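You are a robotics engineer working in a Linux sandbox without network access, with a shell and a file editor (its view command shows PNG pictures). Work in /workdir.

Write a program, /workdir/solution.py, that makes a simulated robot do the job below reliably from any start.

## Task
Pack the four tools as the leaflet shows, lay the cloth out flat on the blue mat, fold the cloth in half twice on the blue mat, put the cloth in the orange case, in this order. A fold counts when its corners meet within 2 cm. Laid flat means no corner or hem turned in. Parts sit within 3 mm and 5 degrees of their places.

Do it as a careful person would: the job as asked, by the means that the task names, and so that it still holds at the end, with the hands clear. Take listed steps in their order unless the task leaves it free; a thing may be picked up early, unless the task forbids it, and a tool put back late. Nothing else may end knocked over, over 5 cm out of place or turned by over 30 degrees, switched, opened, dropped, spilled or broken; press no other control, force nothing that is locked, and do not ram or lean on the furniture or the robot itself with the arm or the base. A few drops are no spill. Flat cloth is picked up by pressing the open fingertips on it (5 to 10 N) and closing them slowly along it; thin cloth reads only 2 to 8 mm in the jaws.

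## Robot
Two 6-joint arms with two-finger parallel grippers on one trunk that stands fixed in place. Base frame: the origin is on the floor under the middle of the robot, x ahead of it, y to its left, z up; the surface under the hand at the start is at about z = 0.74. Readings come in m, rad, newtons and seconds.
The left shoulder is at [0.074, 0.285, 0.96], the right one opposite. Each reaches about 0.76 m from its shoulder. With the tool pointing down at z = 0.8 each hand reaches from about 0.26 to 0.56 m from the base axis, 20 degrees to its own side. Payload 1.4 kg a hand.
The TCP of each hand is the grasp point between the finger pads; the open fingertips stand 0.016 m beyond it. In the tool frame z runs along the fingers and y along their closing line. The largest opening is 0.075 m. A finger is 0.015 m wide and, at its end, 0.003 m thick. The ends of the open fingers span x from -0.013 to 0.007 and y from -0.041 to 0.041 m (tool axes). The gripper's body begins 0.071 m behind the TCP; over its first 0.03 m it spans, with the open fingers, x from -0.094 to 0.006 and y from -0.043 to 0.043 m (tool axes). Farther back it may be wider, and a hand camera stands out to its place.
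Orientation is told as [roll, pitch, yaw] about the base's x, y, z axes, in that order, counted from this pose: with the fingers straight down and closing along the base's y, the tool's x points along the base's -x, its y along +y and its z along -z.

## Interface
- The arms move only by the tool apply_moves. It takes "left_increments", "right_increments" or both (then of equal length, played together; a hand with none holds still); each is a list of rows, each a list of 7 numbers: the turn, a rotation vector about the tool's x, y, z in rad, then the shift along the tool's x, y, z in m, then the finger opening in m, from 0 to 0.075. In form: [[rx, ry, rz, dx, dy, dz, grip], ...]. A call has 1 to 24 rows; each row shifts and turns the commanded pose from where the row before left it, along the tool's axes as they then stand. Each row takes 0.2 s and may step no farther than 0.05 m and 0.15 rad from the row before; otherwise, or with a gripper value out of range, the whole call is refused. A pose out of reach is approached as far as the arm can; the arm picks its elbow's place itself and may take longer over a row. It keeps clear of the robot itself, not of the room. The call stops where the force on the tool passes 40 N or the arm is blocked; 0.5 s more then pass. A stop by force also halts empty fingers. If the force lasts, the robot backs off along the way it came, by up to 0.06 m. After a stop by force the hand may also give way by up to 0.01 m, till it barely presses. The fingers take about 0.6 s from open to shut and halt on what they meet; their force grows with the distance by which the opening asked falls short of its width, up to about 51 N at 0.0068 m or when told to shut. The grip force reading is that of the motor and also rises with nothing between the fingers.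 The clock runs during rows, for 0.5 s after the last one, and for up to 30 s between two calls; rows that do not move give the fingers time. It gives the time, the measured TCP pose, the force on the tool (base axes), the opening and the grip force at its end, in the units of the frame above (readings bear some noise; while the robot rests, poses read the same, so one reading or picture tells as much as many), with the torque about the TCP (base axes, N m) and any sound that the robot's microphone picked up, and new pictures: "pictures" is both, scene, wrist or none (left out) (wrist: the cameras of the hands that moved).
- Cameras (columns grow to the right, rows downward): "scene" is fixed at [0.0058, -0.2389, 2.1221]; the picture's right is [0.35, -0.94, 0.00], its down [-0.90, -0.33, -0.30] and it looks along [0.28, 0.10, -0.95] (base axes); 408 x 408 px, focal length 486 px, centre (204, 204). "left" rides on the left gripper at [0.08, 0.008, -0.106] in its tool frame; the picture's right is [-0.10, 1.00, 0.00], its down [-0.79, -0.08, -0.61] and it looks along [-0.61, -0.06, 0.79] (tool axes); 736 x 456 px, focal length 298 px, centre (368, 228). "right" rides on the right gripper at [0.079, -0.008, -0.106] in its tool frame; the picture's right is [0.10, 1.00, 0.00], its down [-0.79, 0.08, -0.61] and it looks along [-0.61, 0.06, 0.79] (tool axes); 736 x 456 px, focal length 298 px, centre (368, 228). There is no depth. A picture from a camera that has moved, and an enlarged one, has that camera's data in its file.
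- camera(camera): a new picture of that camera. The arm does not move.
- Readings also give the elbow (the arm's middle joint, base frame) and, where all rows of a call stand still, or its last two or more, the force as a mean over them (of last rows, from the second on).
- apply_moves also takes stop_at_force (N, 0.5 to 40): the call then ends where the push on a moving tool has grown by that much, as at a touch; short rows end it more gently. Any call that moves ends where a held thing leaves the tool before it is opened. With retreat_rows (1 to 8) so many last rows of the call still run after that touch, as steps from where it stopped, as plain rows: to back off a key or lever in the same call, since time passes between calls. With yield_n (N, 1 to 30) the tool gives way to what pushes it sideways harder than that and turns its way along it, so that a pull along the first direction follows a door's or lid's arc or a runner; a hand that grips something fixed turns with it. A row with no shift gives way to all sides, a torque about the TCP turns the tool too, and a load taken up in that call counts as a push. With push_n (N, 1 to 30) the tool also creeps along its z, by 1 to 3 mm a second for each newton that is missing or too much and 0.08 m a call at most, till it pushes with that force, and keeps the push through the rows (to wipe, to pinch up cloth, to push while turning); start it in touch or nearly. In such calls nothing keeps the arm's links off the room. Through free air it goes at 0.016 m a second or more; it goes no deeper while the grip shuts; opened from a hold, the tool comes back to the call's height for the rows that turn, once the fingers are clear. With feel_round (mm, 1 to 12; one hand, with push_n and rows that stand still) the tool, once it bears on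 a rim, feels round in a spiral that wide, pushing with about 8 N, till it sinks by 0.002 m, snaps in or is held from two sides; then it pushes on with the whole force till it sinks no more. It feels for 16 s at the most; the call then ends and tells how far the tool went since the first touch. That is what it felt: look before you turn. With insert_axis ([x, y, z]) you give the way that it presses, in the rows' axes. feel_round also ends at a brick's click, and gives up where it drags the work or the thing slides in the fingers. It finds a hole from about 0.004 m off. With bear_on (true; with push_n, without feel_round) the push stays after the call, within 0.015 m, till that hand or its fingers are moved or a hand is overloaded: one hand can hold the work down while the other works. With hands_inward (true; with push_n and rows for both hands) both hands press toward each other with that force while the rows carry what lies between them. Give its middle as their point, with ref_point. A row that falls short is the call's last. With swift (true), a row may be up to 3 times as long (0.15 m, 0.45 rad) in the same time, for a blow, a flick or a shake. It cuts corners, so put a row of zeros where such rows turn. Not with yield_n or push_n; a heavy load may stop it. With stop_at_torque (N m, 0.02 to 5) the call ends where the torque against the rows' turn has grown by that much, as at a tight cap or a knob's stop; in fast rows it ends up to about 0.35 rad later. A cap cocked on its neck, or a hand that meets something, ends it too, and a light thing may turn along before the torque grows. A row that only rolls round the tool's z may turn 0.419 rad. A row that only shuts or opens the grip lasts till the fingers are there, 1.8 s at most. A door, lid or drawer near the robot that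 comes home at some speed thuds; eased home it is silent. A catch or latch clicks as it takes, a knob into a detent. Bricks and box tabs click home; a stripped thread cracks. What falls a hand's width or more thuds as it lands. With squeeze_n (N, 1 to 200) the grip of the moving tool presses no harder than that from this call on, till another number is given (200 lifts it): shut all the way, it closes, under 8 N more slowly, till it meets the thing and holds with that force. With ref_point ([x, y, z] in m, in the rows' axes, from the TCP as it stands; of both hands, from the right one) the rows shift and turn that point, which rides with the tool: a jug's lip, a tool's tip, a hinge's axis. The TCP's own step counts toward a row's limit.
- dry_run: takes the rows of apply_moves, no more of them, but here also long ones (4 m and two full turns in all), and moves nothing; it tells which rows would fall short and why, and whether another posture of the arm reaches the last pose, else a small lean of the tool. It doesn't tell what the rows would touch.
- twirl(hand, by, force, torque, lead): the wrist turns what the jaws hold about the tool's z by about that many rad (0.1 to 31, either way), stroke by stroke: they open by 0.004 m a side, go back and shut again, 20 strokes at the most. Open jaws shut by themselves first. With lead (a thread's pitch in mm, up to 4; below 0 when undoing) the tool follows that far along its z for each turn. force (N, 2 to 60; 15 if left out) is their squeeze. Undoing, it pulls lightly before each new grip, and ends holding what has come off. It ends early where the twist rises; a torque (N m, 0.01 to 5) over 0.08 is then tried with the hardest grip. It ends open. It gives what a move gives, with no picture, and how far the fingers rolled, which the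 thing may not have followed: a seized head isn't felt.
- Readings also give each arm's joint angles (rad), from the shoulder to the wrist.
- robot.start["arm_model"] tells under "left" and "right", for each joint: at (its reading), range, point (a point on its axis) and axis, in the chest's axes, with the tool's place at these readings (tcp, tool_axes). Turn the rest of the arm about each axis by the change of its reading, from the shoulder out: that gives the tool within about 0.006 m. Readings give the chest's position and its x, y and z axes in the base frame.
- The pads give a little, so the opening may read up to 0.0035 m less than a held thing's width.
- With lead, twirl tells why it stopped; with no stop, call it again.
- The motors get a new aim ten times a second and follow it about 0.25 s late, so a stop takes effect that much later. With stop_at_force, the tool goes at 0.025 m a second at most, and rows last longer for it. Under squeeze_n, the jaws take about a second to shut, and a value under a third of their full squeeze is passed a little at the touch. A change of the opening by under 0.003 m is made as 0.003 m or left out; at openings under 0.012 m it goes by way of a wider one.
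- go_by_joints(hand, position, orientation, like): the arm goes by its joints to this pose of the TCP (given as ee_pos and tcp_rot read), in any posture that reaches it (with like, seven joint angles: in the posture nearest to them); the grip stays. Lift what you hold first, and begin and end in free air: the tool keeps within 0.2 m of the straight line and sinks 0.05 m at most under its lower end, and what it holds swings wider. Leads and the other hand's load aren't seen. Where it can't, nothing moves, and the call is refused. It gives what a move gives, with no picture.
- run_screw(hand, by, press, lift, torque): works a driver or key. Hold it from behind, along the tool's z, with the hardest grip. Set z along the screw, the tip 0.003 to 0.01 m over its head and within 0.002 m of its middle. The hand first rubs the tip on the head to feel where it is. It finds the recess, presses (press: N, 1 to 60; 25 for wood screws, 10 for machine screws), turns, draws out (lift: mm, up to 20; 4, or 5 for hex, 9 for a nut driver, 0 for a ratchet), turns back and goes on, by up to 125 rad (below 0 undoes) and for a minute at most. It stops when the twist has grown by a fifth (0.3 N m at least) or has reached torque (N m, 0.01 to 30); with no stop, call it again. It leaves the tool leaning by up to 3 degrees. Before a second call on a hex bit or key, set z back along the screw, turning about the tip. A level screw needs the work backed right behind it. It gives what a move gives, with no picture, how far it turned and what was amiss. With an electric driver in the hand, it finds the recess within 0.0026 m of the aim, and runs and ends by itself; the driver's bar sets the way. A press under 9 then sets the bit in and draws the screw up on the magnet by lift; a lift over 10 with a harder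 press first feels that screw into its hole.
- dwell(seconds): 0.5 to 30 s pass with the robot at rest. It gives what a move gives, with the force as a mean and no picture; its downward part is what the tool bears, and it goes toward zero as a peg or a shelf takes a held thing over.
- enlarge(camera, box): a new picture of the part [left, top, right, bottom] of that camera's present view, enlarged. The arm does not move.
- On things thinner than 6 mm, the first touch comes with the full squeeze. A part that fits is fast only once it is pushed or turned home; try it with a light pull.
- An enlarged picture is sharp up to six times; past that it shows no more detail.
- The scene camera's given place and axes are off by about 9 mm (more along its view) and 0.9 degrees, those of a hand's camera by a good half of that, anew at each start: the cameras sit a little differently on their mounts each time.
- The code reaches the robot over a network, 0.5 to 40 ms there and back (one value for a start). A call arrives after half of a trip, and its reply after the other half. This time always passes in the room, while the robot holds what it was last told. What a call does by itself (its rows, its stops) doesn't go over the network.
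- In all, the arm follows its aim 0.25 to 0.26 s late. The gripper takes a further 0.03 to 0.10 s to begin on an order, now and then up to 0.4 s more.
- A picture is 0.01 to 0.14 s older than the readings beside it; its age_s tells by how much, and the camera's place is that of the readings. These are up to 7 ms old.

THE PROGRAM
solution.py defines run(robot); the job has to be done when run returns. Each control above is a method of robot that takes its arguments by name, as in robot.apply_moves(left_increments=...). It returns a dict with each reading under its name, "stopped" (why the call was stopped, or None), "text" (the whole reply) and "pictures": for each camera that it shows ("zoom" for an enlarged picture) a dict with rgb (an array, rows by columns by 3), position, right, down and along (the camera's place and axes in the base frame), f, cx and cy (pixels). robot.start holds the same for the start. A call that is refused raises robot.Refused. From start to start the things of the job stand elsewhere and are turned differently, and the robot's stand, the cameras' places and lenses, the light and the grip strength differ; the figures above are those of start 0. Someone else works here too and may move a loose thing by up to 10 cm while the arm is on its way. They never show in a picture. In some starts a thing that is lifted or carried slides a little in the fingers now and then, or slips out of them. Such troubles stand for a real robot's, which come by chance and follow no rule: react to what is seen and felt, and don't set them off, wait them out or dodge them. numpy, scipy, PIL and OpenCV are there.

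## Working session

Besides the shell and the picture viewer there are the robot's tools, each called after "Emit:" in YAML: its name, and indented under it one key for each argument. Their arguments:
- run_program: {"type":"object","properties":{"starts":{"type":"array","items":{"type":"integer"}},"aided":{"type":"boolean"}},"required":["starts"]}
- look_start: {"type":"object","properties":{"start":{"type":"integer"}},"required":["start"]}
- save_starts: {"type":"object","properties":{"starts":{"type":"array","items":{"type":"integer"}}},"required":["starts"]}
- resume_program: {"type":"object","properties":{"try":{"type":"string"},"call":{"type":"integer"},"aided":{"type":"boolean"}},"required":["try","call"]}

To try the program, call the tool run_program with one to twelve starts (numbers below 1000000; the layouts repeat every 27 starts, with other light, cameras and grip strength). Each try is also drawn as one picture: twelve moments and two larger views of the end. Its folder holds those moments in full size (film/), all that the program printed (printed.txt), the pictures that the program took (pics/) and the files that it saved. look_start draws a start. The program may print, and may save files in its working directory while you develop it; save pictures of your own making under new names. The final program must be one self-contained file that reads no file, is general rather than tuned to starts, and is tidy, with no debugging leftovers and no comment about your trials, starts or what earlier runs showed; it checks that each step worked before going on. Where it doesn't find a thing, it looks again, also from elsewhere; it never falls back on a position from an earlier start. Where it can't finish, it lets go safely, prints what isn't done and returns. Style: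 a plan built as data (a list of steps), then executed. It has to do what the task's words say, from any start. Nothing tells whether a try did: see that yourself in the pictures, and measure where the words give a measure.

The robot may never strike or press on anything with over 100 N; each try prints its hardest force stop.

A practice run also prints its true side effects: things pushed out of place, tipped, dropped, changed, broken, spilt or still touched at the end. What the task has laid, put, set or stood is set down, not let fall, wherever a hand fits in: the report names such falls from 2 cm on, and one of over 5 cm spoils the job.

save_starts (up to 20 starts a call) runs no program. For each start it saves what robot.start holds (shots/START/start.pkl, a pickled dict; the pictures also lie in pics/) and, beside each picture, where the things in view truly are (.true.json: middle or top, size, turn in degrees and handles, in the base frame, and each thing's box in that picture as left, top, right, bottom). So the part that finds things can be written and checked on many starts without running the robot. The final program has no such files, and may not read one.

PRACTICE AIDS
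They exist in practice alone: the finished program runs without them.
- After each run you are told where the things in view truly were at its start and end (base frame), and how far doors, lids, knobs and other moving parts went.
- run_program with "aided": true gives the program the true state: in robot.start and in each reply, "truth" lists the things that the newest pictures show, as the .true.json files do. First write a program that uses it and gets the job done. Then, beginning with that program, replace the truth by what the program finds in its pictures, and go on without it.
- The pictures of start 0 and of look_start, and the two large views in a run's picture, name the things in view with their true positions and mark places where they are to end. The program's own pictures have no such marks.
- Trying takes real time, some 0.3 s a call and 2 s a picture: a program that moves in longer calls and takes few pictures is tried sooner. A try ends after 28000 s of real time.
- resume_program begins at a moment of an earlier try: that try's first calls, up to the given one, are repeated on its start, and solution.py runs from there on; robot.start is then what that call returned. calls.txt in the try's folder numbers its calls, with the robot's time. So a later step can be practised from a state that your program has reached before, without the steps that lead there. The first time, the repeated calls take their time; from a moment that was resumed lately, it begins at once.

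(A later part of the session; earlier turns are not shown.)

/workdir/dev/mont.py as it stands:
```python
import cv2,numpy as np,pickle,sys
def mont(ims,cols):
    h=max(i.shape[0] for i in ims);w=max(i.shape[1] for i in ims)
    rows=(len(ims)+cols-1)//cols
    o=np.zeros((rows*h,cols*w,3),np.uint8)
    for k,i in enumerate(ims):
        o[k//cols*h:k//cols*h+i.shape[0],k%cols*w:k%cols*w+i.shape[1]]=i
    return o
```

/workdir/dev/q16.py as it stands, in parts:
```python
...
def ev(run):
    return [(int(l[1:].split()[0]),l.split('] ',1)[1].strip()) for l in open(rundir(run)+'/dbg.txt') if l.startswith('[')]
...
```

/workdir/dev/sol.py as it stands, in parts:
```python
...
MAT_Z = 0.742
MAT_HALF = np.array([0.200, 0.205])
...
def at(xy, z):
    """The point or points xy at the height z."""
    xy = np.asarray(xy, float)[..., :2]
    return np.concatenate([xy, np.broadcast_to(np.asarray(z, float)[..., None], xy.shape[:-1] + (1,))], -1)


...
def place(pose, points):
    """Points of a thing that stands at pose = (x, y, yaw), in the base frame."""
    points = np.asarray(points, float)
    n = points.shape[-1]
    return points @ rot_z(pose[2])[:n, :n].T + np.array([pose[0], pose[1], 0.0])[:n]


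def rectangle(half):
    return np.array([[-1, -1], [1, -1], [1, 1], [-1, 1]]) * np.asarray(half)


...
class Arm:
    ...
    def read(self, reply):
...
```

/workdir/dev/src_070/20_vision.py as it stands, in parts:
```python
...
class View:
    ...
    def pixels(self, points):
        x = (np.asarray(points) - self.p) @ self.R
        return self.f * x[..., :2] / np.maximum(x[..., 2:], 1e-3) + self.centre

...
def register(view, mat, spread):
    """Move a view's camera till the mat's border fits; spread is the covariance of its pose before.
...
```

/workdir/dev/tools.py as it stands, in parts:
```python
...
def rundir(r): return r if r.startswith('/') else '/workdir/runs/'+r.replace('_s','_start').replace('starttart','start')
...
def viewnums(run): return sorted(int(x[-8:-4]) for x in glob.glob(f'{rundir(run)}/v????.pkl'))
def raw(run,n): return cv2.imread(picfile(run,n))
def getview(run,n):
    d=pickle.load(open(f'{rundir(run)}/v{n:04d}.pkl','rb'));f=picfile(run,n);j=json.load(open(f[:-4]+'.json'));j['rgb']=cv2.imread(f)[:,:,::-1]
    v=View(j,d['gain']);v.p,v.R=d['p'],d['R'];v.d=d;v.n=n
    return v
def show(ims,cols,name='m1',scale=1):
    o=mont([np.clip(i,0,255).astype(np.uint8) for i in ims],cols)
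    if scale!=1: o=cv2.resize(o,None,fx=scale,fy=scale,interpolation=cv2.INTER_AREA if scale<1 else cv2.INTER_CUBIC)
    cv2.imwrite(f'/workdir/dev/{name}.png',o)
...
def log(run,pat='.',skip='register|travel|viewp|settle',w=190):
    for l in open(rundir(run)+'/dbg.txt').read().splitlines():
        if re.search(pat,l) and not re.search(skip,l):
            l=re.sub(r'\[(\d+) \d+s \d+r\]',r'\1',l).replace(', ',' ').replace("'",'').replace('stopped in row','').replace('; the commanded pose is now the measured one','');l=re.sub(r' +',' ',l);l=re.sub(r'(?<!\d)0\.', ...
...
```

```bash
cd /workdir/dev; python - <<'E'
from tools import *
import io,contextlib
b=io.StringIO()
with contextlib.redirect_stdout(b): log('072_start305','grip |over|dipped|held|TROUB|case|!!|seen',w=110)
L=b.getvalue().splitlines();o=[];k=0
for i,l in enumerate(L):
    if 'grip ' in l: k=0
    if 'over' in l: k+=1
    if any(x in l for x in('grip ','TROUB','!!','case')) and 'move_tool:1639' not in l or k<1 and 'held' in l or k==1 and('over' in l or 'dipped' in l and 'dipped' not in L[i-1]): o.append(l.replace('dusting ','').replace('TROUBLE the','T'))
print('\n'.join(o[8:100]))
E
sed -n 75,201p src/50_things.py
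```

```text
88 over off [-8.4 . -.3] .0 true [145 78 30] yaw -96.0 tilt 3
90 dipped .0278 true [147 78 26] yaw -96.0 tilt 2
101 grip module puller 2.69 [-8. 25.] .018 False .013
113 held .67 .75 .014 .0196 off [-15. -9.9 6.5] -.8 true [325 -30 35] yaw 82.0 tilt 2
115 held .71 .75 .014 .0196 off [-10.4 -4.1 4.6] -.4 true [139 21 43] yaw 89.0 tilt 2
122 over off [-9.9 -4.7 4.6] -.0 true [144 25 26] yaw 89.0 tilt 2
124 dipped .0312 true [144 25 26] yaw 89.0 tilt 2
175 grip brush 1.07 [16. 20.] .013 False .007
179 T brush has been moved [move_tool:1635 take_tool:1560 close_in:1539]
184 find service case (array([.97 .96]) 1.0 off [-4.4 -.4 -3. ] -.4)
195 grip brush 1.1 [26. 20.] .013 False .007
209 held .83 .84 .002 .0113 off [-7.8 -3.9 3.5] .1 true [293 22 36] yaw -155.0 tilt 3
211 held .8 .83 .002 .0113 off [-7.4 -4.9 1.1] .4 true [143 -27 50] yaw -180.0 tilt 2
218 over off [-7.1 -5.5 .9] .5 true [143 -29 29] yaw 179.0 tilt 3
220 dipped .0291 true [145 -30 27] yaw 179.0 tilt 3
263 T brush does not go into its pocket [seat_tool:1613]
275 find service case (array([.98 .97]) 1.0 off [-3.8 -.6 -2.6] -.3)
286 grip brush .93 [44. 5.] .013 False .0
295 held .82 .82 .0 .011 off [-7.9 1.9 -.6] -.2 true [138 355 38] yaw -138.0 tilt 2
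297 held .7 .78 .006 .0113 off [-12.6 -3.8 7.1] -.1 true [152 -29 51] yaw 180.0 tilt 2
304 over off [-12.4 -4.9 5.8] -.2 true [148 -30 26] yaw 180.0 tilt 2
306 dipped .033 true [148 -30 26] yaw 180.0 tilt 2
357 T brush does not go into its pocket [seat_tool:1613]
372 find service case (array([.98 .97]) 1.0 off [-3.4 -.4 -1.8] -.2)
383 grip brush .69 [44. 5.] .013 False .0
396 held .86 .86 .0 .011 off [-6.3 3. -2.9] -.0 true [143 362 40] yaw -140.0 tilt 2
398 held .84 .86 .002 .011 off [-10.9 -3.7 1. ] .1 true [150 -30 50] yaw -180.0 tilt 1
405 over off [-10.9 -4.3 1.4] -.3 true [147 -31 30] yaw 180.0 tilt 1
407 dipped .0275 true [149 -32 26] yaw 180.0 tilt 1
448 T brush does not go into its pocket [seat_tool:1613]
460 find service case (array([.99 .98]) 1.0 off [-2.9 -.4 -.8] -.6)
471 grip brush .48 [44. 5.] .013 False .0
480 held .84 .96 .004 .0113 off [-5.2 1.8 2.3] -.1 true [137 358 33] yaw -140.0 tilt 1
481 !! STOP 6 (right hand): the held thing left the tool
483 T brush slipped out of the fingers [seat_tool:1598 bring:1508 check:1489 feel:1485]
483 T brush slipped out of the fingers [move_tool:1643 set_aside:1590 feel:1485]
488 find service case (array([.97 .96]) 1.0 off [-4.1 -4.4 .4] .1)
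499 grip brush 1.86 [33. 35.] .013 True .0
506 !! STOP 4 (right hand): the force on the tool passed its limit at 40 N (the readings are from after the st
510 !! STOP 1 (right hand): the force on the tool passed its limit at 40 N (the readings are from after the st
512 held .0 .0 .0 .0115 off [-9.4 -1.3 .9] 35.6 true [140 208 17] yaw -169.0 tilt 89
515 held .0 .0 .0 .0115 off [-1.1 -5.5 11.9] -.8 true [166 243 25] yaw -48.0 tilt 2
523 grip brush .41 [-43. .] .013 False .0
535 held .97 .97 .0 .011 off [-6.3 -. -1.2] -.4 true [169 246 41] yaw -48.0 tilt 1
537 held .84 .93 .006 .011 off [-9.2 -4.3 4.1] .2 true [147 -31 58] yaw .0 tilt 2
544 over off [-9.1 -4.8 4.2] .2 true [143 -33 28] yaw .0 tilt 1
546 dipped .0281 true [147 -34 25] yaw .0 tilt 2
588 TROUBLE Trouble(the brush could not be packed) [pack_tool:1661]
588 grip brush 1.0 [3. .] .013 False .007
599 held .94 .94 .0 .011 off [-8.1 -4.9 -3.5] -.0 true [142 -35 48] yaw -4.0 tilt 1
601 held .95 .95 .0 .011 off [-8.3 -3.8 -3.2] -.4 true [142 -37 58] yaw .0 tilt 1
604 over off [-7.1 -4.9 -3.4] -.7 true [143 -33 37] yaw 1.0 tilt 1
606 dipped .0209 true [144 -32 26] yaw 1.0 tilt 1
653 T brush does not go into its pocket [seat_tool:1613]
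654 !! STOP 10 (right hand): the held thing left the tool
656 T brush slipped out of the fingers [move_tool:1643 set_aside:1590 feel:1485]
661 find service case (array([1. .99]) 1.0 off [-1. -1.4 .8] -.5)
672 grip brush 11.33 [44. 30.] .013 True .013
685 held .19 .19 .0 .0115 off [-3.7 3.6 2.5] -2.0 true [ 32 209 19] yaw -35.0 tilt 89
687 held .0 .0 .0 .0115 off [-2.9 -4. 3.6] -.8 true [168 242 34] yaw 132.0 tilt 1
693 grip brush .39 [-44. .] .013 False .0
707 held .94 .94 .0 .011 off [-5.4 -.4 -1.8] -.2 true [170 245 45] yaw 133.0 tilt 0
709 held .95 .95 .0 .011 off [-8.1 -4.1 -1.9] .3 true [147 -29 64] yaw 179.0 tilt 1
711 over off [-8.5 -4. -.8] -.4 true [147 -32 35] yaw 180.0 tilt 1
713 dipped .0231 true [147 -33 26] yaw 180.0 tilt 1
757 T brush does not go into its pocket [seat_tool:1613]
769 find service case (array([.98 .97]) 1.0 off [-1. -2.9 -.2] -1.0)
780 grip brush .36 [49. -.] .013 False .0
788 held .96 .97 .002 .011 off [-3.3 2. -1. ] -.5 true [ 67 245 41] yaw -134.0 tilt 1
790 held .91 .96 .002 .011 off [-5.5 -3.5 .7] .3 true [144 -35 61] yaw 179.0 tilt 1
797 over off [-5.7 -3. .9] -.1 true [143 -35 31] yaw 179.0 tilt 0
799 dipped .0255 true [145 -36 26] yaw 179.0 tilt 0
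815 find service case (array([1. .98]) 1.0 off [ .3 -.7 2.4] -.4)
815 grip pocket torch .3 [-. 10.] .02 False .0
826 held .95 .95 .0 .0186 off [-1.7 -2.6 1.1] -.0 true [270 110 36] yaw -52.0 tilt 1
828 held .95 .95 .0 .0186 off [-6. -4.9 .9] -.0 true [142 -74 56] yaw -123.0 tilt 1
835 over off [-6.7 -5.4 .8] -.0 true [147 -76 35] yaw -123.0 tilt 1
837 dipped .023 true [146 -76 26] yaw -123.0 tilt 1
884 T pocket torch does not go into its pocket [seat_tool:1613]
896 find service case (array([1. .98]) 1.0 off [-.2 -.7 2.8] -.3)
907 grip pocket torch .26 [28. -.] .02 False .0
915 held .92 .92 .0 .0186 off [-2.1 .6 -2.2] -.0 true [ 65 242 41] yaw -21.0 tilt 1
917 held .9 .9 .0 .0186 off [-5.5 -2.9 -2. ] -.0 true [147 -79 66] yaw -106.0 tilt 1
922 over off [-5.9 -4.1 -1.5] -.0 true [145 -77 37] yaw -107.0 tilt 1
924 dipped .0224 true [146 -78 27] yaw -107.0 tilt 0
        return (points + shift[:, None] * normals)[view.free(line).all(1)]

    def fit(self, views, pose, spread, reach=8.0):
        """The pose near a given one that fits the views best; the columns of spread are likely twists from it."""
        def moved(shares):
            twist = spread @ shares
            return pose[0] + twist[:3], exp_rot(twist[3:]) @ pose[1]

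        def misfit(shares):
            return np.concatenate([self.beyond(view, border, moved(shares)) for view, border in zip(views, borders)])

        borders = [self.border(view) for view in views]
        borders = [border[np.abs(self.beyond(view, border, pose)) < 2.5 * reach] for view, border in zip(views, borders)]
        shares, prior = np.zeros(spread.shape[1]), np.eye(spread.shape[1])
        for scale in np.r_[np.geomspace(reach, 0.8, 8), 0.8, 0.8]:
            errors = misfit(shares)
            slopes = np.array([misfit(shares + 0.02 * way) - errors for way in prior]).T / 0.02
            weights = 1 / (1 + (errors / scale) ** 2) ** 2 / (2 * scale) ** 2
            shares -= np.linalg.solve(slopes.T @ (slopes * weights[:, None]) + prior, slopes.T @ (weights * errors) + shares)
        return moved(shares)

    def match(self, views, pose):
        """How well the colour covers what it should in each view and nothing near it, from zero to one."""
        scores = []
        for view in views:
            corners = view.pixels(carried(np.vstack(self.painted), *pose))
            low, high = np.clip([corners.min(0) - 4, corners.max(0) + 4], 0, view.size)
            pixels = box(*np.linspace(low, high, 90).T, (0,))[:, :2]
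            distance, seen = self.beyond(view, pixels, pose), view.sample(view.mask(self.colour), pixels) > 0.5
            near = view.free(pixels) & (distance < 8) & (np.abs(distance) > 0.7)
            scores.append((near & seen & (distance < 0)).sum() / max((near & (seen | (distance < 0))).sum(), 60))
        return np.array(scores)

    def locate(self, views, spots, stance, spread):
        """The best pose like a stance near one of many spots, and how well it matches from the best side to the worst."""
        def colour_at(points, spots):
            points = carried(points, *stance) + at(spots, TABLE_Z)[:, None]
            return np.mean([view.sample(view.mask(self.colour), view.pixels(points)) for view in views], 0)

        middles = np.concatenate([np.tile(mark.mean(0), (len(mark[::1 + len(mark) // 12]), 1)) for mark in self.marks])
        offsets = np.concatenate([mark[::1 + len(mark) // 12] for mark in self.marks]) - middles
        near, size = spots[colour_at(np.unique(middles, axis=0), spots).max(1) > 0.3 / len(views)], norm(offsets).max()
        if not len(near):
            return None, np.zeros(len(views))
        votes = (colour_at(middles + 0.55 * offsets, near) - colour_at(middles + 1.4 * offsets + 0.008 * unit(offsets), near)).mean(1)
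        best = (votes > votes.max() - 0.05) & (norm(near - near[votes.argmax()]) < 0.08)
        pose = chained(standing(near[best].mean(0), 0.0), stance)
        for reach in size * np.array([400, 130, 30]):
            slid = [(pose[0] + shift * at(pose[1][:, 0], 0.0), pose[1]) for shift in np.linspace(-1, 1, 5) * reach / 700]
            pose = self.fit(views, max(slid, key=lambda pose: self.match(views, pose).sum()), spread, 4 + reach)
        return pose, np.sort(self.match(views, pose))[::-1]

    def find(self, views, spots):
        """The thing's pose near one of many spots, or None if it is not seen well from two sides."""
        found = [self.locate(views, spots, standing((0, 0), yaw, 0.0), STANDING) for yaw in self.yaws]
        if max(scores[1] for _, scores in found) < 0.75:
            found += [(pose, 0.85 * scores) for pose, scores in (self.locate(views, spots, rest, LYING) for rest in self.rests)]
        pose, scores = max(found, key=lambda candidate: candidate[1].sum())
        DBG.log("find", self.name, pose and (np.round(scores, 2), round(pose[1][2, 2], 1), DBG.off(self.name, pose)))  #dbg
        return pose if scores[0] > 0.65 and scores[1] > 0.55 else None


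class Tool(Shape):
    """A tool whose foot is its frame's origin and whose longer side lies along x.

    Its body is made of rounded boxes (half length, half breadth, radius, top); it is gripped at a height where it
    has the given length and breadth. The pocket is its place in the case.
    """

    def __init__(self, name, colour, shade, layers, body, height, widths, pocket):
        self.round = widths[0] == widths[1]
        super().__init__(name, colour, shade, layers, [0.0] if self.round else np.radians([0, 45, 90, 135]))
        self.body, self.height, self.widths = body, height, widths
        self.pocket = standing(pocket, 0.0, FLOOR_Z - TABLE_Z)
        self.solids = [prism(disc(r) if r else rectangle((x, y)), 0.0, top) for x, y, r, top in body]
        self.points = np.vstack([LATTICE @ box((-x - r, x + r), (-y - r, y + r), (0, top)) for x, y, r, top in body])
        for roll, yaw in itertools.product([np.pi / 2, 0.0][:2 - self.round], np.arange(8) * np.pi / 4):
            R = rot_z(yaw) @ rot_y(np.pi / 2) @ rot_z(roll)
            self.rests.append((-(self.points @ R[2]).min() * UP - height * R[:, 2], R))

    def back_to_front(self, view, pose):
        return sorted(self.layers, key=lambda layer: -abs(layer[1][:, 2].mean() - (view.p - pose[0]) @ pose[1][:, 2]))

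    def blocks(self, pose):
        p, R = pose
        if is_upright(pose):
            return [Block((*p[:2], bearing(R[:, 0])), (x, y), p[2] + top, radius=r) for x, y, r, top in self.body]
        points = carried(self.points, *pose)
        half = np.ptp(points @ rot_z(bearing(R[:, 2])), axis=0)[:2] / 2
        return [Block((*points.mean(0)[:2], bearing(R[:, 2])), half, points[:, 2].max())]


TOOLS = [
    Tool("screen spray", is_navy, (0, -1.5, 1),
         [(False, prism(disc(0.0172), 0.0, 0.0295)), (True, prism(disc(0.0173), 0.0295, 0.0675)),
          (False, prism(disc(0.0172), 0.0675, 0.082, 0.55)), (True, prism(disc(0.0094), 0.082, 0.1055))],
         [(0, 0, 0.0175, 0.08), (0, 0, 0.0095, 0.106)], 0.056, (0.034, 0.034), (0.1397, 0.0777)),
    Tool("module puller", is_red, (1, -1, 0),
         [(False, prism(rectangle((0.025, 0.016)), 0.0, 0.0144)), (True, prism(rectangle((0.0085, 0.0058)), 0.0144, 0.047)),
          (True, rounded(prism(rectangle((0.0257, 0.0053)), 0.051, 0.060), 0.004))],
         [(0.025, 0.016, 0, 0.014), (0.03, 0.0095, 0, 0.064)], 0.056, (0.060, 0.018), (0.1397, 0.0194)),
    Tool("dusting brush", is_green, (-1, 1, 0),
         [(True, prism(rectangle((0.020, 0.006)), 0.0, 0.0575)), (False, prism(rectangle((0.0205, 0.0065)), 0.0575, 0.09))],
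         [(0.0205, 0.0065, 0, 0.09)], 0.058, (0.041, 0.013), (0.1397, -0.0338)),
    Tool("pocket torch", is_purple, (0, -1, 1),
         [(False, prism(disc(0.013), 0.0, 0.030, 0.8)), (True, prism(disc(0.010), 0.030, 0.080)),
          (False, prism(disc(0.0058), 0.080, 0.084))],
         [(0, 0, 0.013, 0.084)], 0.062, (0.020, 0.020), (0.1397, -0.0795)),
]

# The case's origin lies under the middle of its free floor; its foam insert lies toward +x.
CASE = Shape("service case", is_orange, (1, 0, -1),
             [(True, box((-0.106, 0.180), (-0.106, 0.106), (0.0, 0.036))),
              (False, box((0.102, 0.176), (-0.102, 0.102), (0.004, 0.032)), box((-0.102, 0.176), (-0.102, 0.102), (0.036,)))],
             np.radians([-20, 0, 20]), [prism(disc(0.12), 0.004, 0.004)])
CASE_WALLS = (((0.037, 0.104), (0.143, 0.002), RIM_Z), ((0.037, -0.104), (0.143, 0.002), RIM_Z),
              ((-0.104, 0), (0.002, 0.106), RIM_Z), ((0.178, 0), (0.002, 0.106), RIM_Z), ((0.139, 0), (0.037, 0.102), FOAM_Z))

# The leaflet is known by the orange drawings on its leaning face.
LEAFLET_HALF, LEAFLET_TOP, LEAFLET_LEAN = (0.0965, 0.21), 1.005, 0.61
LEAFLET = Shape("case leaflet", is_orange, (1, 0, -1), [
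    (True, np.array([[rise * np.sin(LEAFLET_LEAN) - LEAFLET_HALF[0], y, rise * np.cos(LEAFLET_LEAN)] for y, rise in drawing]))
    for drawing in (((-0.163, 0.020), (-0.090, 0.020), (-0.092, 0.093), (-0.166, 0.093)),
                    ((0.092, 0.053), (0.047, 0.096), (-0.040, 0.083), (0.023, 0.025)),
                    ((0.210, 0.195), (0.190, 0.218), (0.125, 0.212), (0.166, 0.175)))], np.radians([-10, 0, 10]))
```

```bash
cd /workdir/dev; python - <<'E'
from tools import *
for r in('072_start305','072_start315','072_start307'):
    L=open(rundir(r)+'/dbg.txt').read().splitlines()
    print(r);print('\n'.join(l[:150] for l in L[:60] if 'regist' in l and 'right' in l or 'anchor' in l or 'find' in l or 'refit' in l))
E
sed -n '/def look/,/def survey/p' src/40_rig.py; sed -n '/def nudge/,/def look/p' src/40_rig.py | head -50
```

```text
072_start305
[2 0s 2r] register right True [-20.3 -28.2   8.9] [ 0.44 -1.33  3.11]
[18 22s 32r] register right True [ 39.8 -10.3 -11.9] [-2.29  1.86  0.01]
[20 25s 36r] register right False [0. 0. 0.] [0. 0. 0.]
[22 29s 41r] register right False [0. 0. 0.] [0. 0. 0.]
[24 32s 46r] register right False [0. 0. 0.] [0. 0. 0.]
[26 34s 49r] register right True [2.8 2.  2. ] [-1.58  2.7   0.04]
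[28 36s 52r] register right True [ 2.   1.6 -0.8] [0.3  1.22 0.64]
[28 36s 53r] anchor [-0.007  0.028 -0.   ] 0.049 [ 0.3642 -0.0323  0.0573]
[31 40s 57r] register right True [3.9 2.1 0. ] [-0.01 -0.23  0.04]
[33 42s 61r] register right True [-1.9  0.3 -1.1] [ 0.16  0.08 -0.22]
[33 42s 65r] find case leaflet (array([0.81, 0.79]), 1.0, 'off [-6.7  2.6 -0.1] 1.0')
[36 48s 72r] register right True [0.7 0.  0.9] [-0.17 -0.21 -0.12]
[38 51s 76r] register right True [ 2.7 -2.6  1. ] [-0.11 -0.59  0.07]
[38 51s 77r] find service case (array([0.95, 0.93]), 1.0, 'off [-8.  -5.8  0.7] 0.3')
[41 55s 82r] register right True [-0.8  0.8 -3. ] [ 0.29  0.58 -0.04]
[43 59s 86r] register right False [0. 0. 0.] [0. 0. 0.]
[45 61s 90r] register right True [ 1.3 -2.8  1.9] [-0.07 -1.12  0.26]
[45 61s 126r] find screen spray (array([0.76, 0.54, 0.11]), 1.0, 'off [  9.4 -24.2   0.4] 0.0')
[45 61s 168r] find module puller (array([0.82, 0.55, 0.07]), 1.0, 'off [-7.4 -8.8 -0.1] 9.9')
[45 61s 171r] find dusting brush (array([0.8 , 0.65, 0.59]), 1.0, 'off [-0.4 -9.7  0. ] 10.9')
[45 61s 173r] find pocket torch (array([0.96, 0.88, 0.01]), 1.0, 'off [ 4.  -6.   0.1] -0.0')
[47 85s 189r] register right True [-0.9  2.3 -1.4] [0.3  0.2  0.16]
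[47 85s 198r] find screen spray (array([0.8 , 0.64, 0.6 , 0.16]), 1.0, 'off [  5.4 -21.4   0.4] 0.0')
072_start315
[2 0s 2r] register right True [ 5.   9.5 -0.9] [ 0.24  2.42 -1.77]
[18 22s 30r] register right True [-1.1  2.   1.4] [ 0.54 -0.05  0.24]
[20 26s 34r] register right True [-2.  -3.7 -2.5] [0.42 0.16 0.12]
[22 29s 39r] register right True [0.7 0.3 0.1] [ 0.09 -0.04  0.01]
[24 32s 43r] register right True [-0.5 -0.4 -0. ] [-0.11  0.06  0.04]
[26 34s 46r] register right True [1.2 2.4 0.8] [-0.28  0.07 -0.12]
[28 36s 50r] register right True [-0.1 -0.2  0.2] [-0.02 -0.05 -0.1 ]
[28 36s 50r] anchor [ 0.001 -0.005 -0.   ] -0.04 [ 0.459   0.0487 -0.0311]
[31 39s 54r] register right False [0. 0. 0.] [0. 0. 0.]
[33 42s 57r] register right False [0. 0. 0.] [0. 0. 0.]
[33 42s 62r] find case leaflet (array([0.85, 0.84]), 1.0, 'off [-5.6  2.8  0.2] 0.4')
[36 47s 68r] register right True [-0.  -0.3 -0.1] [-0.07  0.06 -0.03]
[38 50s 72r] register right True [-0.3 -0.2  0.4] [ 0.05 -0.03  0.03]
[38 50s 79r] find service case (array([0.99, 0.99]), 1.0, 'off [-0.1 -0.6  1.9] -0.0')
[41 54s 83r] register right True [-0.4  0.1 -0.5] [-0.1   0.3  -0.07]
[43 57s 88r] register right True [-0.2 -0.5 -0.4] [ 0.08  0.1  -0.08]
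[45 60s 93r] register right True [-0.1  1.  -0.4] [-0.02 -0.11  0.15]
[45 60s 97r] find screen spray (array([0.78, 0.76, 0.71]), 1.0, 'off [ 1.8 -0.4  0.3] -0.0')
[45 60s 106r] find module puller (array([0.98, 0.91, 0.89]), 1.0, 'off [ 1.5 -0.2  0.2] -1.4')
[45 60s 116r] find dusting brush (array([1.  , 0.93, 0.72]), 1.0, 'off [ 0.5 -1.1  0.6] 0.6')
[45 60s 121r] find pocket torch (array([0.82, 0.81, 0.09]), 1.0, 'off [-1.3 -0.9  0. ] 0.0')
[45 60s 122r] refit screen spray [0.78 0.72 0.76] off [ 1.7 -0.4  0.1] -0.0
[45 60s 124r] refit module puller [0.89 0.98 0.91] off [ 1.7 -0.3  0.1] -1.4
[45 60s 126r] refit dusting brush [0.94 0.99 0.72] off [ 0.7 -1.5  0.2] 0.2
[45 60s 127r] refit pocket torch [0.33 0.83 0.89] off [-2.6  0.   0. ] 0.0
072_start307
[2 0s 2r] register right True [ 18.  -16.7  -1.9] [ 2.1  -0.77 -0.09]
[18 22s 30r] register right True [-10.2   4.4  -2.3] [1.27 0.07 0.49]
[20 25s 35r] register right True [-1.4  1.6 -2. ] [0.74 0.65 0.33]
[22 28s 40r] register right True [0.7 0.3 0.2] [-0.03 -0.13 -0.05]
[24 31s 44r] register right True [-0.7 -0.5 -0.2] [0.13 0.08 0.  ]
[26 33s 46r] register right True [ 0.6 -1.9  0.7] [-0.05  0.04 -0.08]
[28 35s 50r] register right True [-0.1  0.1 -0.3] [0.06 0.06 0.  ]
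[28 35s 50r] anchor [-0.007  0.024 -0.   ] -0.026 [ 0.4064 -0.0318  0.0202]
[31 39s 55r] register right True [0.3 0.8 0.1] [ 0.03 -0.06  0.14]
[33 42s 59r] register right True [ 0.5 -0.5 -0.7] [-0.18  0.03 -0.16]
[33 42s 65r] find case leaflet (array([0.83, 0.8 ]), 1.0, 'off [-5.7  1.2  0.3] 1.3')
[36 46s 70r] register right True [0.3 0.  0.1] [-0.01 -0.08  0.03]
[38 51s 75r] register right True [-0.4  0.6  0. ] [0.13 0.05 0.1 ]
[38 51s 83r] find service case (array([0.99, 0.99]), 1.0, 'off [ 0.5 -1.2  0.7] -0.0')
[41 57s 90r] register right True [ 0.1 -0.3 -0. ] [ 0.01  0.01 -0.09]
[43 59s 94r] register right True [-0.  -0.2 -0. ] [-0.01  0.01 -0.04]
[45 61s 98r] register right True [ 0.2 -0.1  0.2] [ 0.01 -0.02  0.02]
[45 61s 104r] find screen spray (array([0.82, 0.82, 0.81]), 1.0, 'off [ 1.6 -0.4  0.7] -0.0')
[45 61s 119r] find module puller (array([1.  , 0.97, 0.62]), 1.0, 'off [ 1.2 -0.9  0.2] 0.3')
[45 61s 129r] find dusting brush (array([1.  , 0.99, 0.99]), 1.0, 'off [ 0.8 -0.5  1.4] -0.1')
[45 61s 131r] find pocket torch (array([0.96, 0.96, 0.94]), 1.0, 'off [ 0.2 -1.5  0.6] -0.0')
[45 61s 132r] refit screen spray [0.86 0.81 0.81] off [ 1.9 -0.7  0.2] -0.0
[45 61s 132r] refit module puller [1.   0.99 0.99] off [ 1.5 -1.  -0. ] 0.9
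[45 61s 133r] refit dusting brush [0.98 0.99 1.  ] off [ 1.1 -0.7  0.7] 0.3
[45 61s 133r] refit pocket torch [0.94 0.94 0.96] off [ 0.  -0.9  0.2] 0.0
    def look(self, hand, learn=True, closely=False):
        """A picture from a hand's camera, or of the fingertips closely; placed by the arm's model and by the mat."""
        arm = self.arms[hand]
        if closely:
            picture = self.call("enlarge", camera=hand, box=FINGERTIP_WINDOW)["pictures"]["zoom"]
        else:
            picture = self.call("camera", camera=hand)["pictures"][hand]
        view = View(picture, arm.gain)
        view.p, view.R, slopes = arm.camera(arm.q, arm.travel)
        other = self.arms[OTHER[hand]]
        links = [centre + box(*[(-radius, radius)] * 3) * 0.8 for centre, radius in zip(other.balls, BALL_RADII)]
        solids = arm.solids(False) + other.solids(True) + links[len(HAND_BALLS):] + [PLATFORM]
        view.blocked = grown(view.shadow(solids), view.f / 45)
        if learn and not closely and self.mat is not None:
            before = view.p, view.R  #dbg
            evidence = register(view, self.mat, slopes @ arm.spread @ slopes.T + 2 * VIEW_SPREAD)
            DBG.log("register", hand, evidence is not None, np.round((view.p - before[0]) * 1000, 1), np.round(np.degrees(log_rot(view.R @ before[1].T)), 2))  #dbg
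            if evidence:
                arm.learn(view, evidence)
        DBG.view(hand, view, picture)  #dbg
        return view

    def room(self, pose, balls, opening, blocks):
        """The least gap between an arm, in each of many postures, and some blocks."""
        p, R, count, gap = pose[0], pose[1], len(HAND_BALLS), np.ones(len(balls))
        for block in blocks:
            gaps = block.distance(balls[:, :-3]) - BALL_RADII[:-3]
            of_hand = gaps[:, :count].min(1)
            near = of_hand < 0.025 + opening / 2
            of_hand[near] = block.distance(carried(hand_points(round(opening * 1000)), p[near], R[near])).min(1)
            gap = np.min([gap, of_hand, gaps[:, count:].min(1)], 0)
        return gap

    def gaps(self, postures, opening, skip=(), commands=None):
        """For many postures of one arm or both: each arm's room, and the gap between the arms.

        The robot keeps clear of itself where it reckons its commanded postures to be, so those gaps count too.
        """
        found, balls, count = [], {}, len(HAND_BALLS)
        blocks = BODY + [block for name, some in self.blocks.items() if name not in skip for block in some]
        for hand, arm in self.arms.items():
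            pose = arm.true_pose(np.reshape(postures.get(hand, arm.q), (-1, 6)))
            reckoned = forward(hand, np.reshape((commands or postures).get(hand, arm.q), (-1, 6)))
            true, told = balls[hand] = np.array([link_balls(*pose), link_balls(*reckoned)])
            if hand in postures:
                own = np.concatenate([told[:, -6:], reckoned[2][:, :1], reckoned[2][:, :1] - 0.08 * UP], 1)
                found.append(np.min([ball_gap(told[:, :count], own, BALL_RADII[:count, None] + 0.045),
                                     carried(HAND_CORNERS, *pose[:2])[..., 2].min(1) - MAT_Z + 0.008,
                                     self.room(pose, true, opening, blocks), self.room(reckoned, told, opening, BODY)], 0))
                if arm.load is not None and not skip:
                    load = carried(arm.load, *pose[:2])
                    found.append(np.min([block.distance(load) for block in blocks] + [load[..., 2] - TABLE_Z - 0.018], (0, 2)))
        if not set(skip) & set(SIDE):
            found.append(ball_gap(*balls.values(), BALL_RADII[:, None] + BALL_RADII).min(0))
        return np.stack(found, -1).reshape(next(iter(postures.values())).shape[:-1] + (-1,))

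    def lack(self, postures, opening, skip=(), gap=0.018, slack=0.07, commands=None):
        """How much postures lack room or reach: zero if they have plenty, one if they have none to spare."""
        reach = np.stack([joint_room(q) for q in (commands or postures).values()], -1)
        gaps = self.gaps(postures, opening, skip, commands)
        return norm(np.maximum(1 - np.concatenate([gaps / gap, reach / slack], -1), 0))

    def posed(self, wishes, last=None, opening=0.0, **options):
        """Poses for {hand: (fingertips, attitude)} that have room, with attitudes near these and the last ones.

        Gives the poses by hand, and how much they lack room.
        """
        tips, wanted = (np.array(values, float) for values in zip(*wishes.values()))
        last = np.array([attitude((last[hand] if last else self.arms[hand].pose)[1]) for hand in wishes])
        outward = bearing(tips - [shoulder(hand) for hand in wishes])
        last[:, 0] = outward + wrap(last[:, 0] - outward)
        wanted[:, 0] = np.clip(last[:, 0] + wrap(wanted[:, 0] - last[:, 0]), outward - 1.95, outward + 1.95)

        def poses(angles):
            axes = aim(*parts(angles))
            return {hand: (tips[k] - TIP * axes[..., k, :, 2], axes[..., k, :, :]) for k, hand in enumerate(wishes)}

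        def lack(angles):
            return self.lack({hand: self.arms[hand].joints_for(*pose) for hand, pose in poses(angles).items()},
                             opening, **options)

        def cost(angles):
            return ((angles - wanted) ** 2 + 0.5 * (angles - last) ** 2).sum((1, 2)) + 6 * lack(angles) ** 2

        best = minimise(cost, np.linspace(wanted, last, 4), 0.3)
        return poses(best), lack(best)

    def carry(self, stops, grip=None, skip=(), **options):
        """Take hands through stops of {hand: (fingertips, attitude)}, leaning and turning them where room needs it."""
        goals, poses = [], None
        for stop in stops:
            poses, lack = self.posed(stop, poses, max(grip or 0, *(self.arms[hand].grip for hand in stop)), skip=skip)
            if lack > 0.7: DBG.log("tight", round(lack, 2), {h: (np.round(g[0], 3).tolist(), np.round(np.degrees(attitude(g[1]))).tolist(), round(joint_room(self.arms[h].joints_for(*g)), 2)) for h, g in poses.items()}, np.round(self.gaps({h: self.arms[h].joints_for(*g) for h, g in poses.items()}, 0), 3))  #dbg
            if lack > 1.5:
                raise Trouble("the arms have no room for a move")
            goals.append({hand: (*pose, grip) for hand, pose in poses.items()})
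        for _ in range(3):
            if self.trace(goals, **options):
                return
            self.recover()
            away = [sum(norm(p - self.arms[hand].pose[0]) for hand, (p, _, _) in goal.items()) for goal in goals]
            goals = goals[min(int(np.argmin(away)) + 1, len(goals) - 1):]
        raise Trouble("the arms were stopped on their way")

    def shift(self, hands, *steps, **options):
        """Move fingertips to offsets from where they are, keeping the hands' attitudes where there is room."""
        now = {hand: (self.arms[hand].tip, attitude(self.arms[hand].pose[1])) for hand in hands}
        self.carry([{hand: (tip + step, angles) for hand, (tip, angles) in now.items()} for step in steps], **options)

    def viewpoint(self, hand, points, distances, upright=1.0, away_from=(), lowest=0.84, count=4000):
        """A tool pose from which the hand's camera sees points well, from other directions than the given eyes."""
        arm = self.arms[hand]
        points = np.asarray(points, float)
        middle = points.mean(0)
        lens_p, lens_R = arm.lens()
        draw = np.random.default_rng(len(away_from)).uniform
        heading = bearing(middle - shoulder(hand)) + draw(-1.0, 1.0, count)
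        angles = np.c_[heading, -draw(-0.5, 1.2, count), draw(-1.3, 1.3, count) * draw(0, 1, count)]
        axes = Rotation.from_euler("ZYZ", angles).as_matrix() @ DOWN
        camera = View({"rgb": np.zeros((456, 736, 3)), "f": 297.6, "cx": 368, "cy": 228, "position": lens_p,
                       **dict(zip(("right", "down", "along"), lens_R.T))}, 1.0)
        camera.blocked = grown(camera.shadow(finger_solids(arm.grip) + HAND_BODY), 12)
        spot = lens_p + unit(camera.sight(draw((200, 30), (536, 260), (count, 2))) @ lens_R.T) * draw(
            *distances, (count, 1))
        tcp = middle - np.einsum("nij,nj->ni", axes, spot)
        eyes = tcp + axes @ lens_p
        pixels = camera.pixels(np.einsum("nji,nmj->nmi", axes, points - tcp[:, None]))
        seen = camera.free(pixels) & ((pixels > 12) & (pixels < camera.size - 12)).all(-1)
        rays = unit(points - eyes[:, None])
        ledge = (PLATFORM[-1, 2] - eyes[:, None, 2]) / np.minimum(rays[..., 2], -1e-3)
        seen &= (eyes[:, None, 0] + ledge * rays[..., 0] > PLATFORM[-1, 0] + 0.01) | (points[:, 2] > PLATFORM[-1, 2])
        for centre, radius in zip(self.arms[OTHER[hand]].balls, BALL_RADII):
            depth = np.einsum("nmi,ni->nm", rays, centre - eyes)
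            seen &= (norm(centre - eyes)[:, None] ** 2 - depth ** 2 > radius ** 2) | (depth < 0)
        score = (4 * seen.mean(1) + 2 * upright * -rays[..., 2].mean(1) - 0.5 * norm(eyes - middle) / distances[1]
                 - 0.3 * norm(tcp - arm.pose[0]) - 0.1 * np.abs(angles[:, 2]))
        for eye in away_from:
            score += 2 * np.minimum(norm(unit(eyes - middle) - unit(eye - middle)), 0.5)
        postures = arm.joints_for(tcp, axes)
        order = [i for i in np.argsort(-score) if tcp[i, 2] > lowest and eyes[i, 0] > 0.2 and joint_room(postures[i]) > 0.05]
        for first in range(0, len(order), 100):
            some = np.array(order[first:first + 100])
            for i in some[self.gaps({hand: postures[some]}, arm.grip).min(1) > 0.03]:
                DBG.log("viewpoint", hand, np.round(tcp[i], 2), np.round(angles[i], 2), seen[i].mean())  #dbg
                return tcp[i], axes[i]
        raise Trouble("no place to look from")

    def route(self, goals, opening):
        """Postures, by step and hand, that lead through free air to the goals' poses; None if no way is found."""
        arms = [self.arms[hand] for hand in goals]
        start = np.array([inverse(arm.hand, *arm.command) for arm in arms])
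        end = np.array([arm.joints_for(np.asarray(p, float), R) for arm, (p, R, _) in zip(arms, goals.values())])

        def way(detours, count):
            bends = np.maximum(1 - 3 * np.abs(np.linspace(0, 1, count)[:, None] - [1 / 3, 2 / 3]), 0)
            return np.linspace(start, end, count) + np.einsum("ck,...khj->...chj", bends, detours)

        def spare(postures):
            """How far each step is from having too little room, which may be less near a tight start or end."""
            by_hand = dict(zip(goals, np.moveaxis(postures, -2, 0)))
            heights = [self.arms[hand].true_pose(q)[0][..., 2:] - MAT_Z - 0.035 for hand, q in by_hand.items()]
            gaps = np.concatenate([self.gaps(by_hand, opening), joint_room(postures) / 2, *heights], -1)
            run = 0.04 * np.cumsum(np.abs(np.diff(postures, axis=-3, prepend=postures[..., :1, :, :])).max((-1, -2)), -1)
            need = np.minimum(gaps[..., :1, :] + run[..., None], gaps[..., -1:, :] + (run[..., -1:] - run)[..., None])
            return (gaps - np.minimum(need, 0.025) + 0.004).min(-1), gaps.min(-1)

        def cost(detours):
            postures = way(detours, 22)
            length = norm(np.diff(postures, axis=1) * [1.5, 1.5, 1.5, 1, 1, 0.7]).max(-1).sum(-1)
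            return length + 60 * np.maximum(-spare(postures)[0], 0).sum(-1)

        best = np.zeros((2,) + start.shape)
        if spare(way(best, 40))[0].min() < 0:
            lifts = np.array([[inverse(arm.hand, forward(arm.hand, q)[0] + 0.03 * UP, forward(arm.hand, q)[1]) - q
                               for arm, q in zip(arms, postures)] for postures in (start, end)]).clip(-0.2, 0.2)
            waits = np.array([start - end, end - start]) / 3
            seeds = [high * lifts + waits * np.reshape(wait, (2, 1, 1)) for high in (0, 1.5, 3, 5)
                     for wait in itertools.product((0, 1), repeat=2)]
            for spread in (0.15, 0.5):
                best = minimise(cost, seeds + [best], spread, rounds=4, count=40)
                if spare(way(best, 40))[0].min() > -0.006:
                    break
        postures = way(best, 121)
        margin, gaps = spare(postures)
        DBG.log("travel", list(goals), round(np.abs(best).max(), 2), round(margin.min(), 3), round(gaps.min(), 3))  #dbg
        return postures if margin.min() > -0.012 and gaps.min() > min(0.003, gaps[[0, -1]].min() - 0.006) else None

    def travel(self, goals, rest=0, parking=False):
        """Take hands through free air to their true (position, axes, opening or None), keeping clear of things."""
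        grips = {hand: self.arms[hand].grip if grip is None else grip for hand, (_, _, grip) in goals.items()}
        for attempt in range(3):
            self.recover()
            postures = self.route(goals, max(*grips.values(), *(self.arms[hand].grip for hand in goals)))
            if postures is None:
                idle = [hand for hand in SIDE if not self.arms[hand].holding and (len(goals) == 2 or hand not in goals)]
                if attempt >= len(idle) or parking:
                    break
                self.park(idle[attempt])
                continue
            poses = [forward(hand, postures[:, k])[:2] for k, hand in enumerate(goals)]
            picked = [0]
            for i in range(1, len(postures)):
                if i + 1 == len(postures) or any(
                        norm(p[i + 1] - p[picked[-1]]) > 0.046 or norm(log_rot(R[picked[-1]].T @ R[i + 1])) > 0.145
                        for p, R in poses):
                    picked.append(i)
            if self.follow({hand: [(p[i], R[i], grips[hand]) for i in picked[1:]] for hand, (p, R) in zip(goals, poses)},
                           rest=rest):
                return
            if self.bumped and not self.jammed:
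                break
        raise Trouble("no clear way for the %s arm" % " and ".join(goals))

    def park(self, hand):
        y = 0.42 if hand == "left" else -0.3 if self.mat is None else max(self.mat[1] - 0.48, -0.42)
        self.travel({hand: (np.array([0.3, y, 1.0]), aim(0.2 * SIDE[hand], 0.3), None)}, parking=True)

    def survey(self, hand, points, distances, **options):
    def nudge(self, hand, shift, rows):
        """Shift a hand's command, which keeps the offset at which the soft arm follows it."""
        arm = self.arms[hand]
        return self.follow({hand: [(arm.command[0] + share * shift, arm.command[1], arm.grip)
                                   for share in np.linspace(0, 1, rows + 1)[1:]]}, rest=1)

    def settle(self, poses, within=0.0008, tries=4):
        """Correct the commands till the hands truly rest at their poses."""
        for _ in range(tries):
            tracks = {}
            for hand, (p, R) in poses.items():
                arm = self.arms[hand]
                shift, turn = p - arm.pose[0], log_rot(R @ arm.pose[1].T)
                DBG.log("settle", hand, np.round(shift * 1000, 1), np.round(np.degrees(turn), 1))  #dbg
                if norm(shift) > within or norm(turn) > 20 * within:
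                    share = min(0.9, 0.03 / (norm(shift) + 1e-9), 0.1 / (norm(turn) + 1e-9))
                    tracks[hand] = [(arm.command[0] + share * shift, exp_rot(share * turn) @ arm.command[1], arm.grip)]
            if not tracks:
                break
            self.follow(tracks)

    def look(self, hand, learn=True, closely=False):
```

```bash
cd /workdir/dev; cat > q51.py <<'E'
from q16 import *
from tools import *
ims=[]
for r in ['072_start305','072_start315','072_start302','072_start307']:
    E=ev(r);ns=viewnums(r);seen=set();name=None
    for n,l in E:
        if l.startswith('grip '): name=' '.join(l.split()[1:3])
        if l.startswith('over') and name not in seen and n+1 in ns:
            seen.add(name);im=cv2.resize(raw(r,n+1),None,fx=0.45,fy=0.45,interpolation=cv2.INTER_AREA);cv2.putText(im,f'{r[-3:]} {n}',(2,14),0,0.5,(255,255,255),1);ims.append(im)
show(ims,4)
E
python q51.py
```

```text
(no output)
```

```bash
cd /workdir/dev; sed -n '/^def mat_/,$p' src/20_vision.py | head -90; python - <<'E'
from tools import *
r='072_start305';ims=[]
for n in(2,18,20,22,24,26):
    v=getview(r,n);im=raw(r,n).copy();m=v.d['mat']
    P=v.pixels(at(place(m,np.vstack([np.linspace(a,b,30) for a,b in zip(rectangle(MAT_HALF),np.roll(rectangle(MAT_HALF),1,0))])),MAT_Z))
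    for u in P: 
        if abs(u).max()<2000: cv2.circle(im,tuple(int(x) for x in u),2,(0,0,255),-1)
    ims.append(cv2.resize(im,None,fx=0.5,fy=0.5,interpolation=cv2.INTER_AREA))
show(ims,3)
E
grep -c "register.*False" /workdir/runs/072*/dbg.txt | tr '\n' ' '; for f in /workdir/runs/0{49,72}_*/dbg.txt; do head -40 $f | awk '/anchor/{exit} /register/{printf "%s", ($6=="True"?substr($5,1,1):"-")}'; echo -n " "; done
```

```text
def mat_border(view):
    """Pixels where the mat meets the bare table, and their outward normals."""
    mask = sum(patches(is_mat(view.rgb) & ~view.blocked, 600), np.zeros(view.blocked.shape, int))
    points, normals = outline(mask, 3)
    offsets = np.arange(-5, 5.1, 0.5)
    line = points[:, None] + offsets[:, None] * normals[:, None]
    colours = view.sample(view.rgb, line)
    good = is_table(colours[:, -3:].mean(1)) & view.free(line).all(1)
    shift, _ = steepest(colours[..., 2] - colours[..., 0], offsets)
    return (points + shift[:, None] * normals)[good], normals[good]


def border_on_table(view, border):
    points, normals = border
    spots = view.on_level(points, MAT_Z)[:, :2]
    ahead = view.on_level(points + left_of(normals), MAT_Z)[:, :2]
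    return spots, left_of(unit(ahead - spots))


def find_mat(views):
    """The mat's rough pose (x, y, yaw), or None if too little of its border is in view."""
    spots, normals = map(np.vstack, zip(*[border_on_table(v, mat_border(v)) for v in views]))
    near = norm(spots) < 1.0
    spots, normals = spots[near], normals[near]
    if len(spots) < 40:
        return None
    yaw = np.angle(np.exp(4j * np.arctan2(normals[:, 1], normals[:, 0])).sum()) / 4
    middle = []
    for axis, half in zip((along(yaw), left_of(along(yaw))), MAT_HALF):
        facing = normals @ axis
        votes = (spots @ axis - np.sign(facing) * half)[np.abs(facing) > 0.97]
        if len(votes) < 15:
            return None
        support = (np.abs(votes - votes[:, None]) < 0.02).sum(1)
        middle.append(np.median(votes[np.abs(votes - votes[support.argmax()]) < 0.05]))
    return np.r_[place((0, 0, yaw), middle), yaw]


def line_misfit(view, sights, starts, ends):
    """Distances (px) of lines of sight from projected edges, and their slopes by the camera's twist."""
    plane = np.cross(starts - view.p, ends - view.p)
    scale = view.f / norm((plane @ view.R)[:, :2])
    rays = sights @ view.R.T
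    slopes = np.hstack([np.cross(rays, ends - starts), np.cross(rays, plane)])
    return (plane * rays).sum(1) * scale, slopes * scale[:, None]


def register(view, mat, spread):
    """Move a view's camera till the mat's border fits; spread is the covariance of its pose before.

    Returns the information matrix and the gradient that the border gives, or None.
    """
    border = mat_border(view)
    if len(border[0]) < 25:
        return None
    corners = at(place(mat, rectangle(MAT_HALF)), MAT_Z)
    outward = -left_of(unit(np.roll(corners, -1, 0) - corners)[:, :2])
    sights = view.sight(border[0])
    prior, moved, before = np.linalg.inv(spread), np.zeros(6), (view.p, view.R)
    first = 3 * view.f * np.sqrt(np.trace(spread[3:, 3:]))
    for scale in np.r_[np.geomspace(max(first / 2, 2), 1, 8), 1, 1]:
        spots, normals = border_on_table(view, border)
        side = (normals @ outward.T).argmax(1)
        misfit, slopes = line_misfit(view, sights, corners[side], corners[(side + 1) % 4])
        weights = ((normals * outward[side]).sum(1) > 0.9) / (1 + (misfit / scale) ** 2) ** 2 / (1.5 * scale) ** 2
        information, gradient = slopes.T @ (slopes * weights[:, None]), slopes.T @ (weights * misfit)
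        step = -np.linalg.solve(information + prior, gradient + prior @ moved)
        view.shift(step)
        moved += step
    if (np.abs(misfit) < 1).sum() < max(25, 0.4 * len(misfit)) or moved @ prior @ moved > 60:
        view.p, view.R = before
        return None
    return information, gradient + information @ step


/workdir/runs/072_start200/dbg.txt:1 /workdir/runs/072_start203/dbg.txt:1 /workdir/runs/072_start209/dbg.txt:2 /workdir/runs/072_start300/dbg.txt:0 /workdir/runs/072_start302/dbg.txt:1 /workdir/runs/072_start305/dbg.txt:7 /workdir/runs/072_start306/dbg.txt:1 /workdir/runs/072_start307/dbg.txt:0 /workdir/runs/072_start315/dbg.txt:4 /workdir/runs/072_start316/dbg.txt:0 /workdir/runs/072_start318/dbg.txt:2 /workdir/runs/072_start319/dbg.txt:0 lrllllllrrrrrr lrllllllrrrrrr lrllllllrrrrrr lrllllllrrrrrr lrllllllrrrrrr lrllllllrrrrrr lrllllllrrrrrr lrllllllrrrrrr lrllllllrrrrrr lrllllllrrrrrr lrllllllrrrrrr lrllllllrrrrrr lrllllllrrrrrr lrllllllrrrrrr lrllllllrrrrrr lrllllllrrrrrr lrllllllrrrrrr lrllllllr---rr lrllllllrrrrrr lrllllllrrrrrr lrllllllrrrrrr lrllllllrrrrrr lrllllllrrrrrr lrllllllrrrrrr 
```

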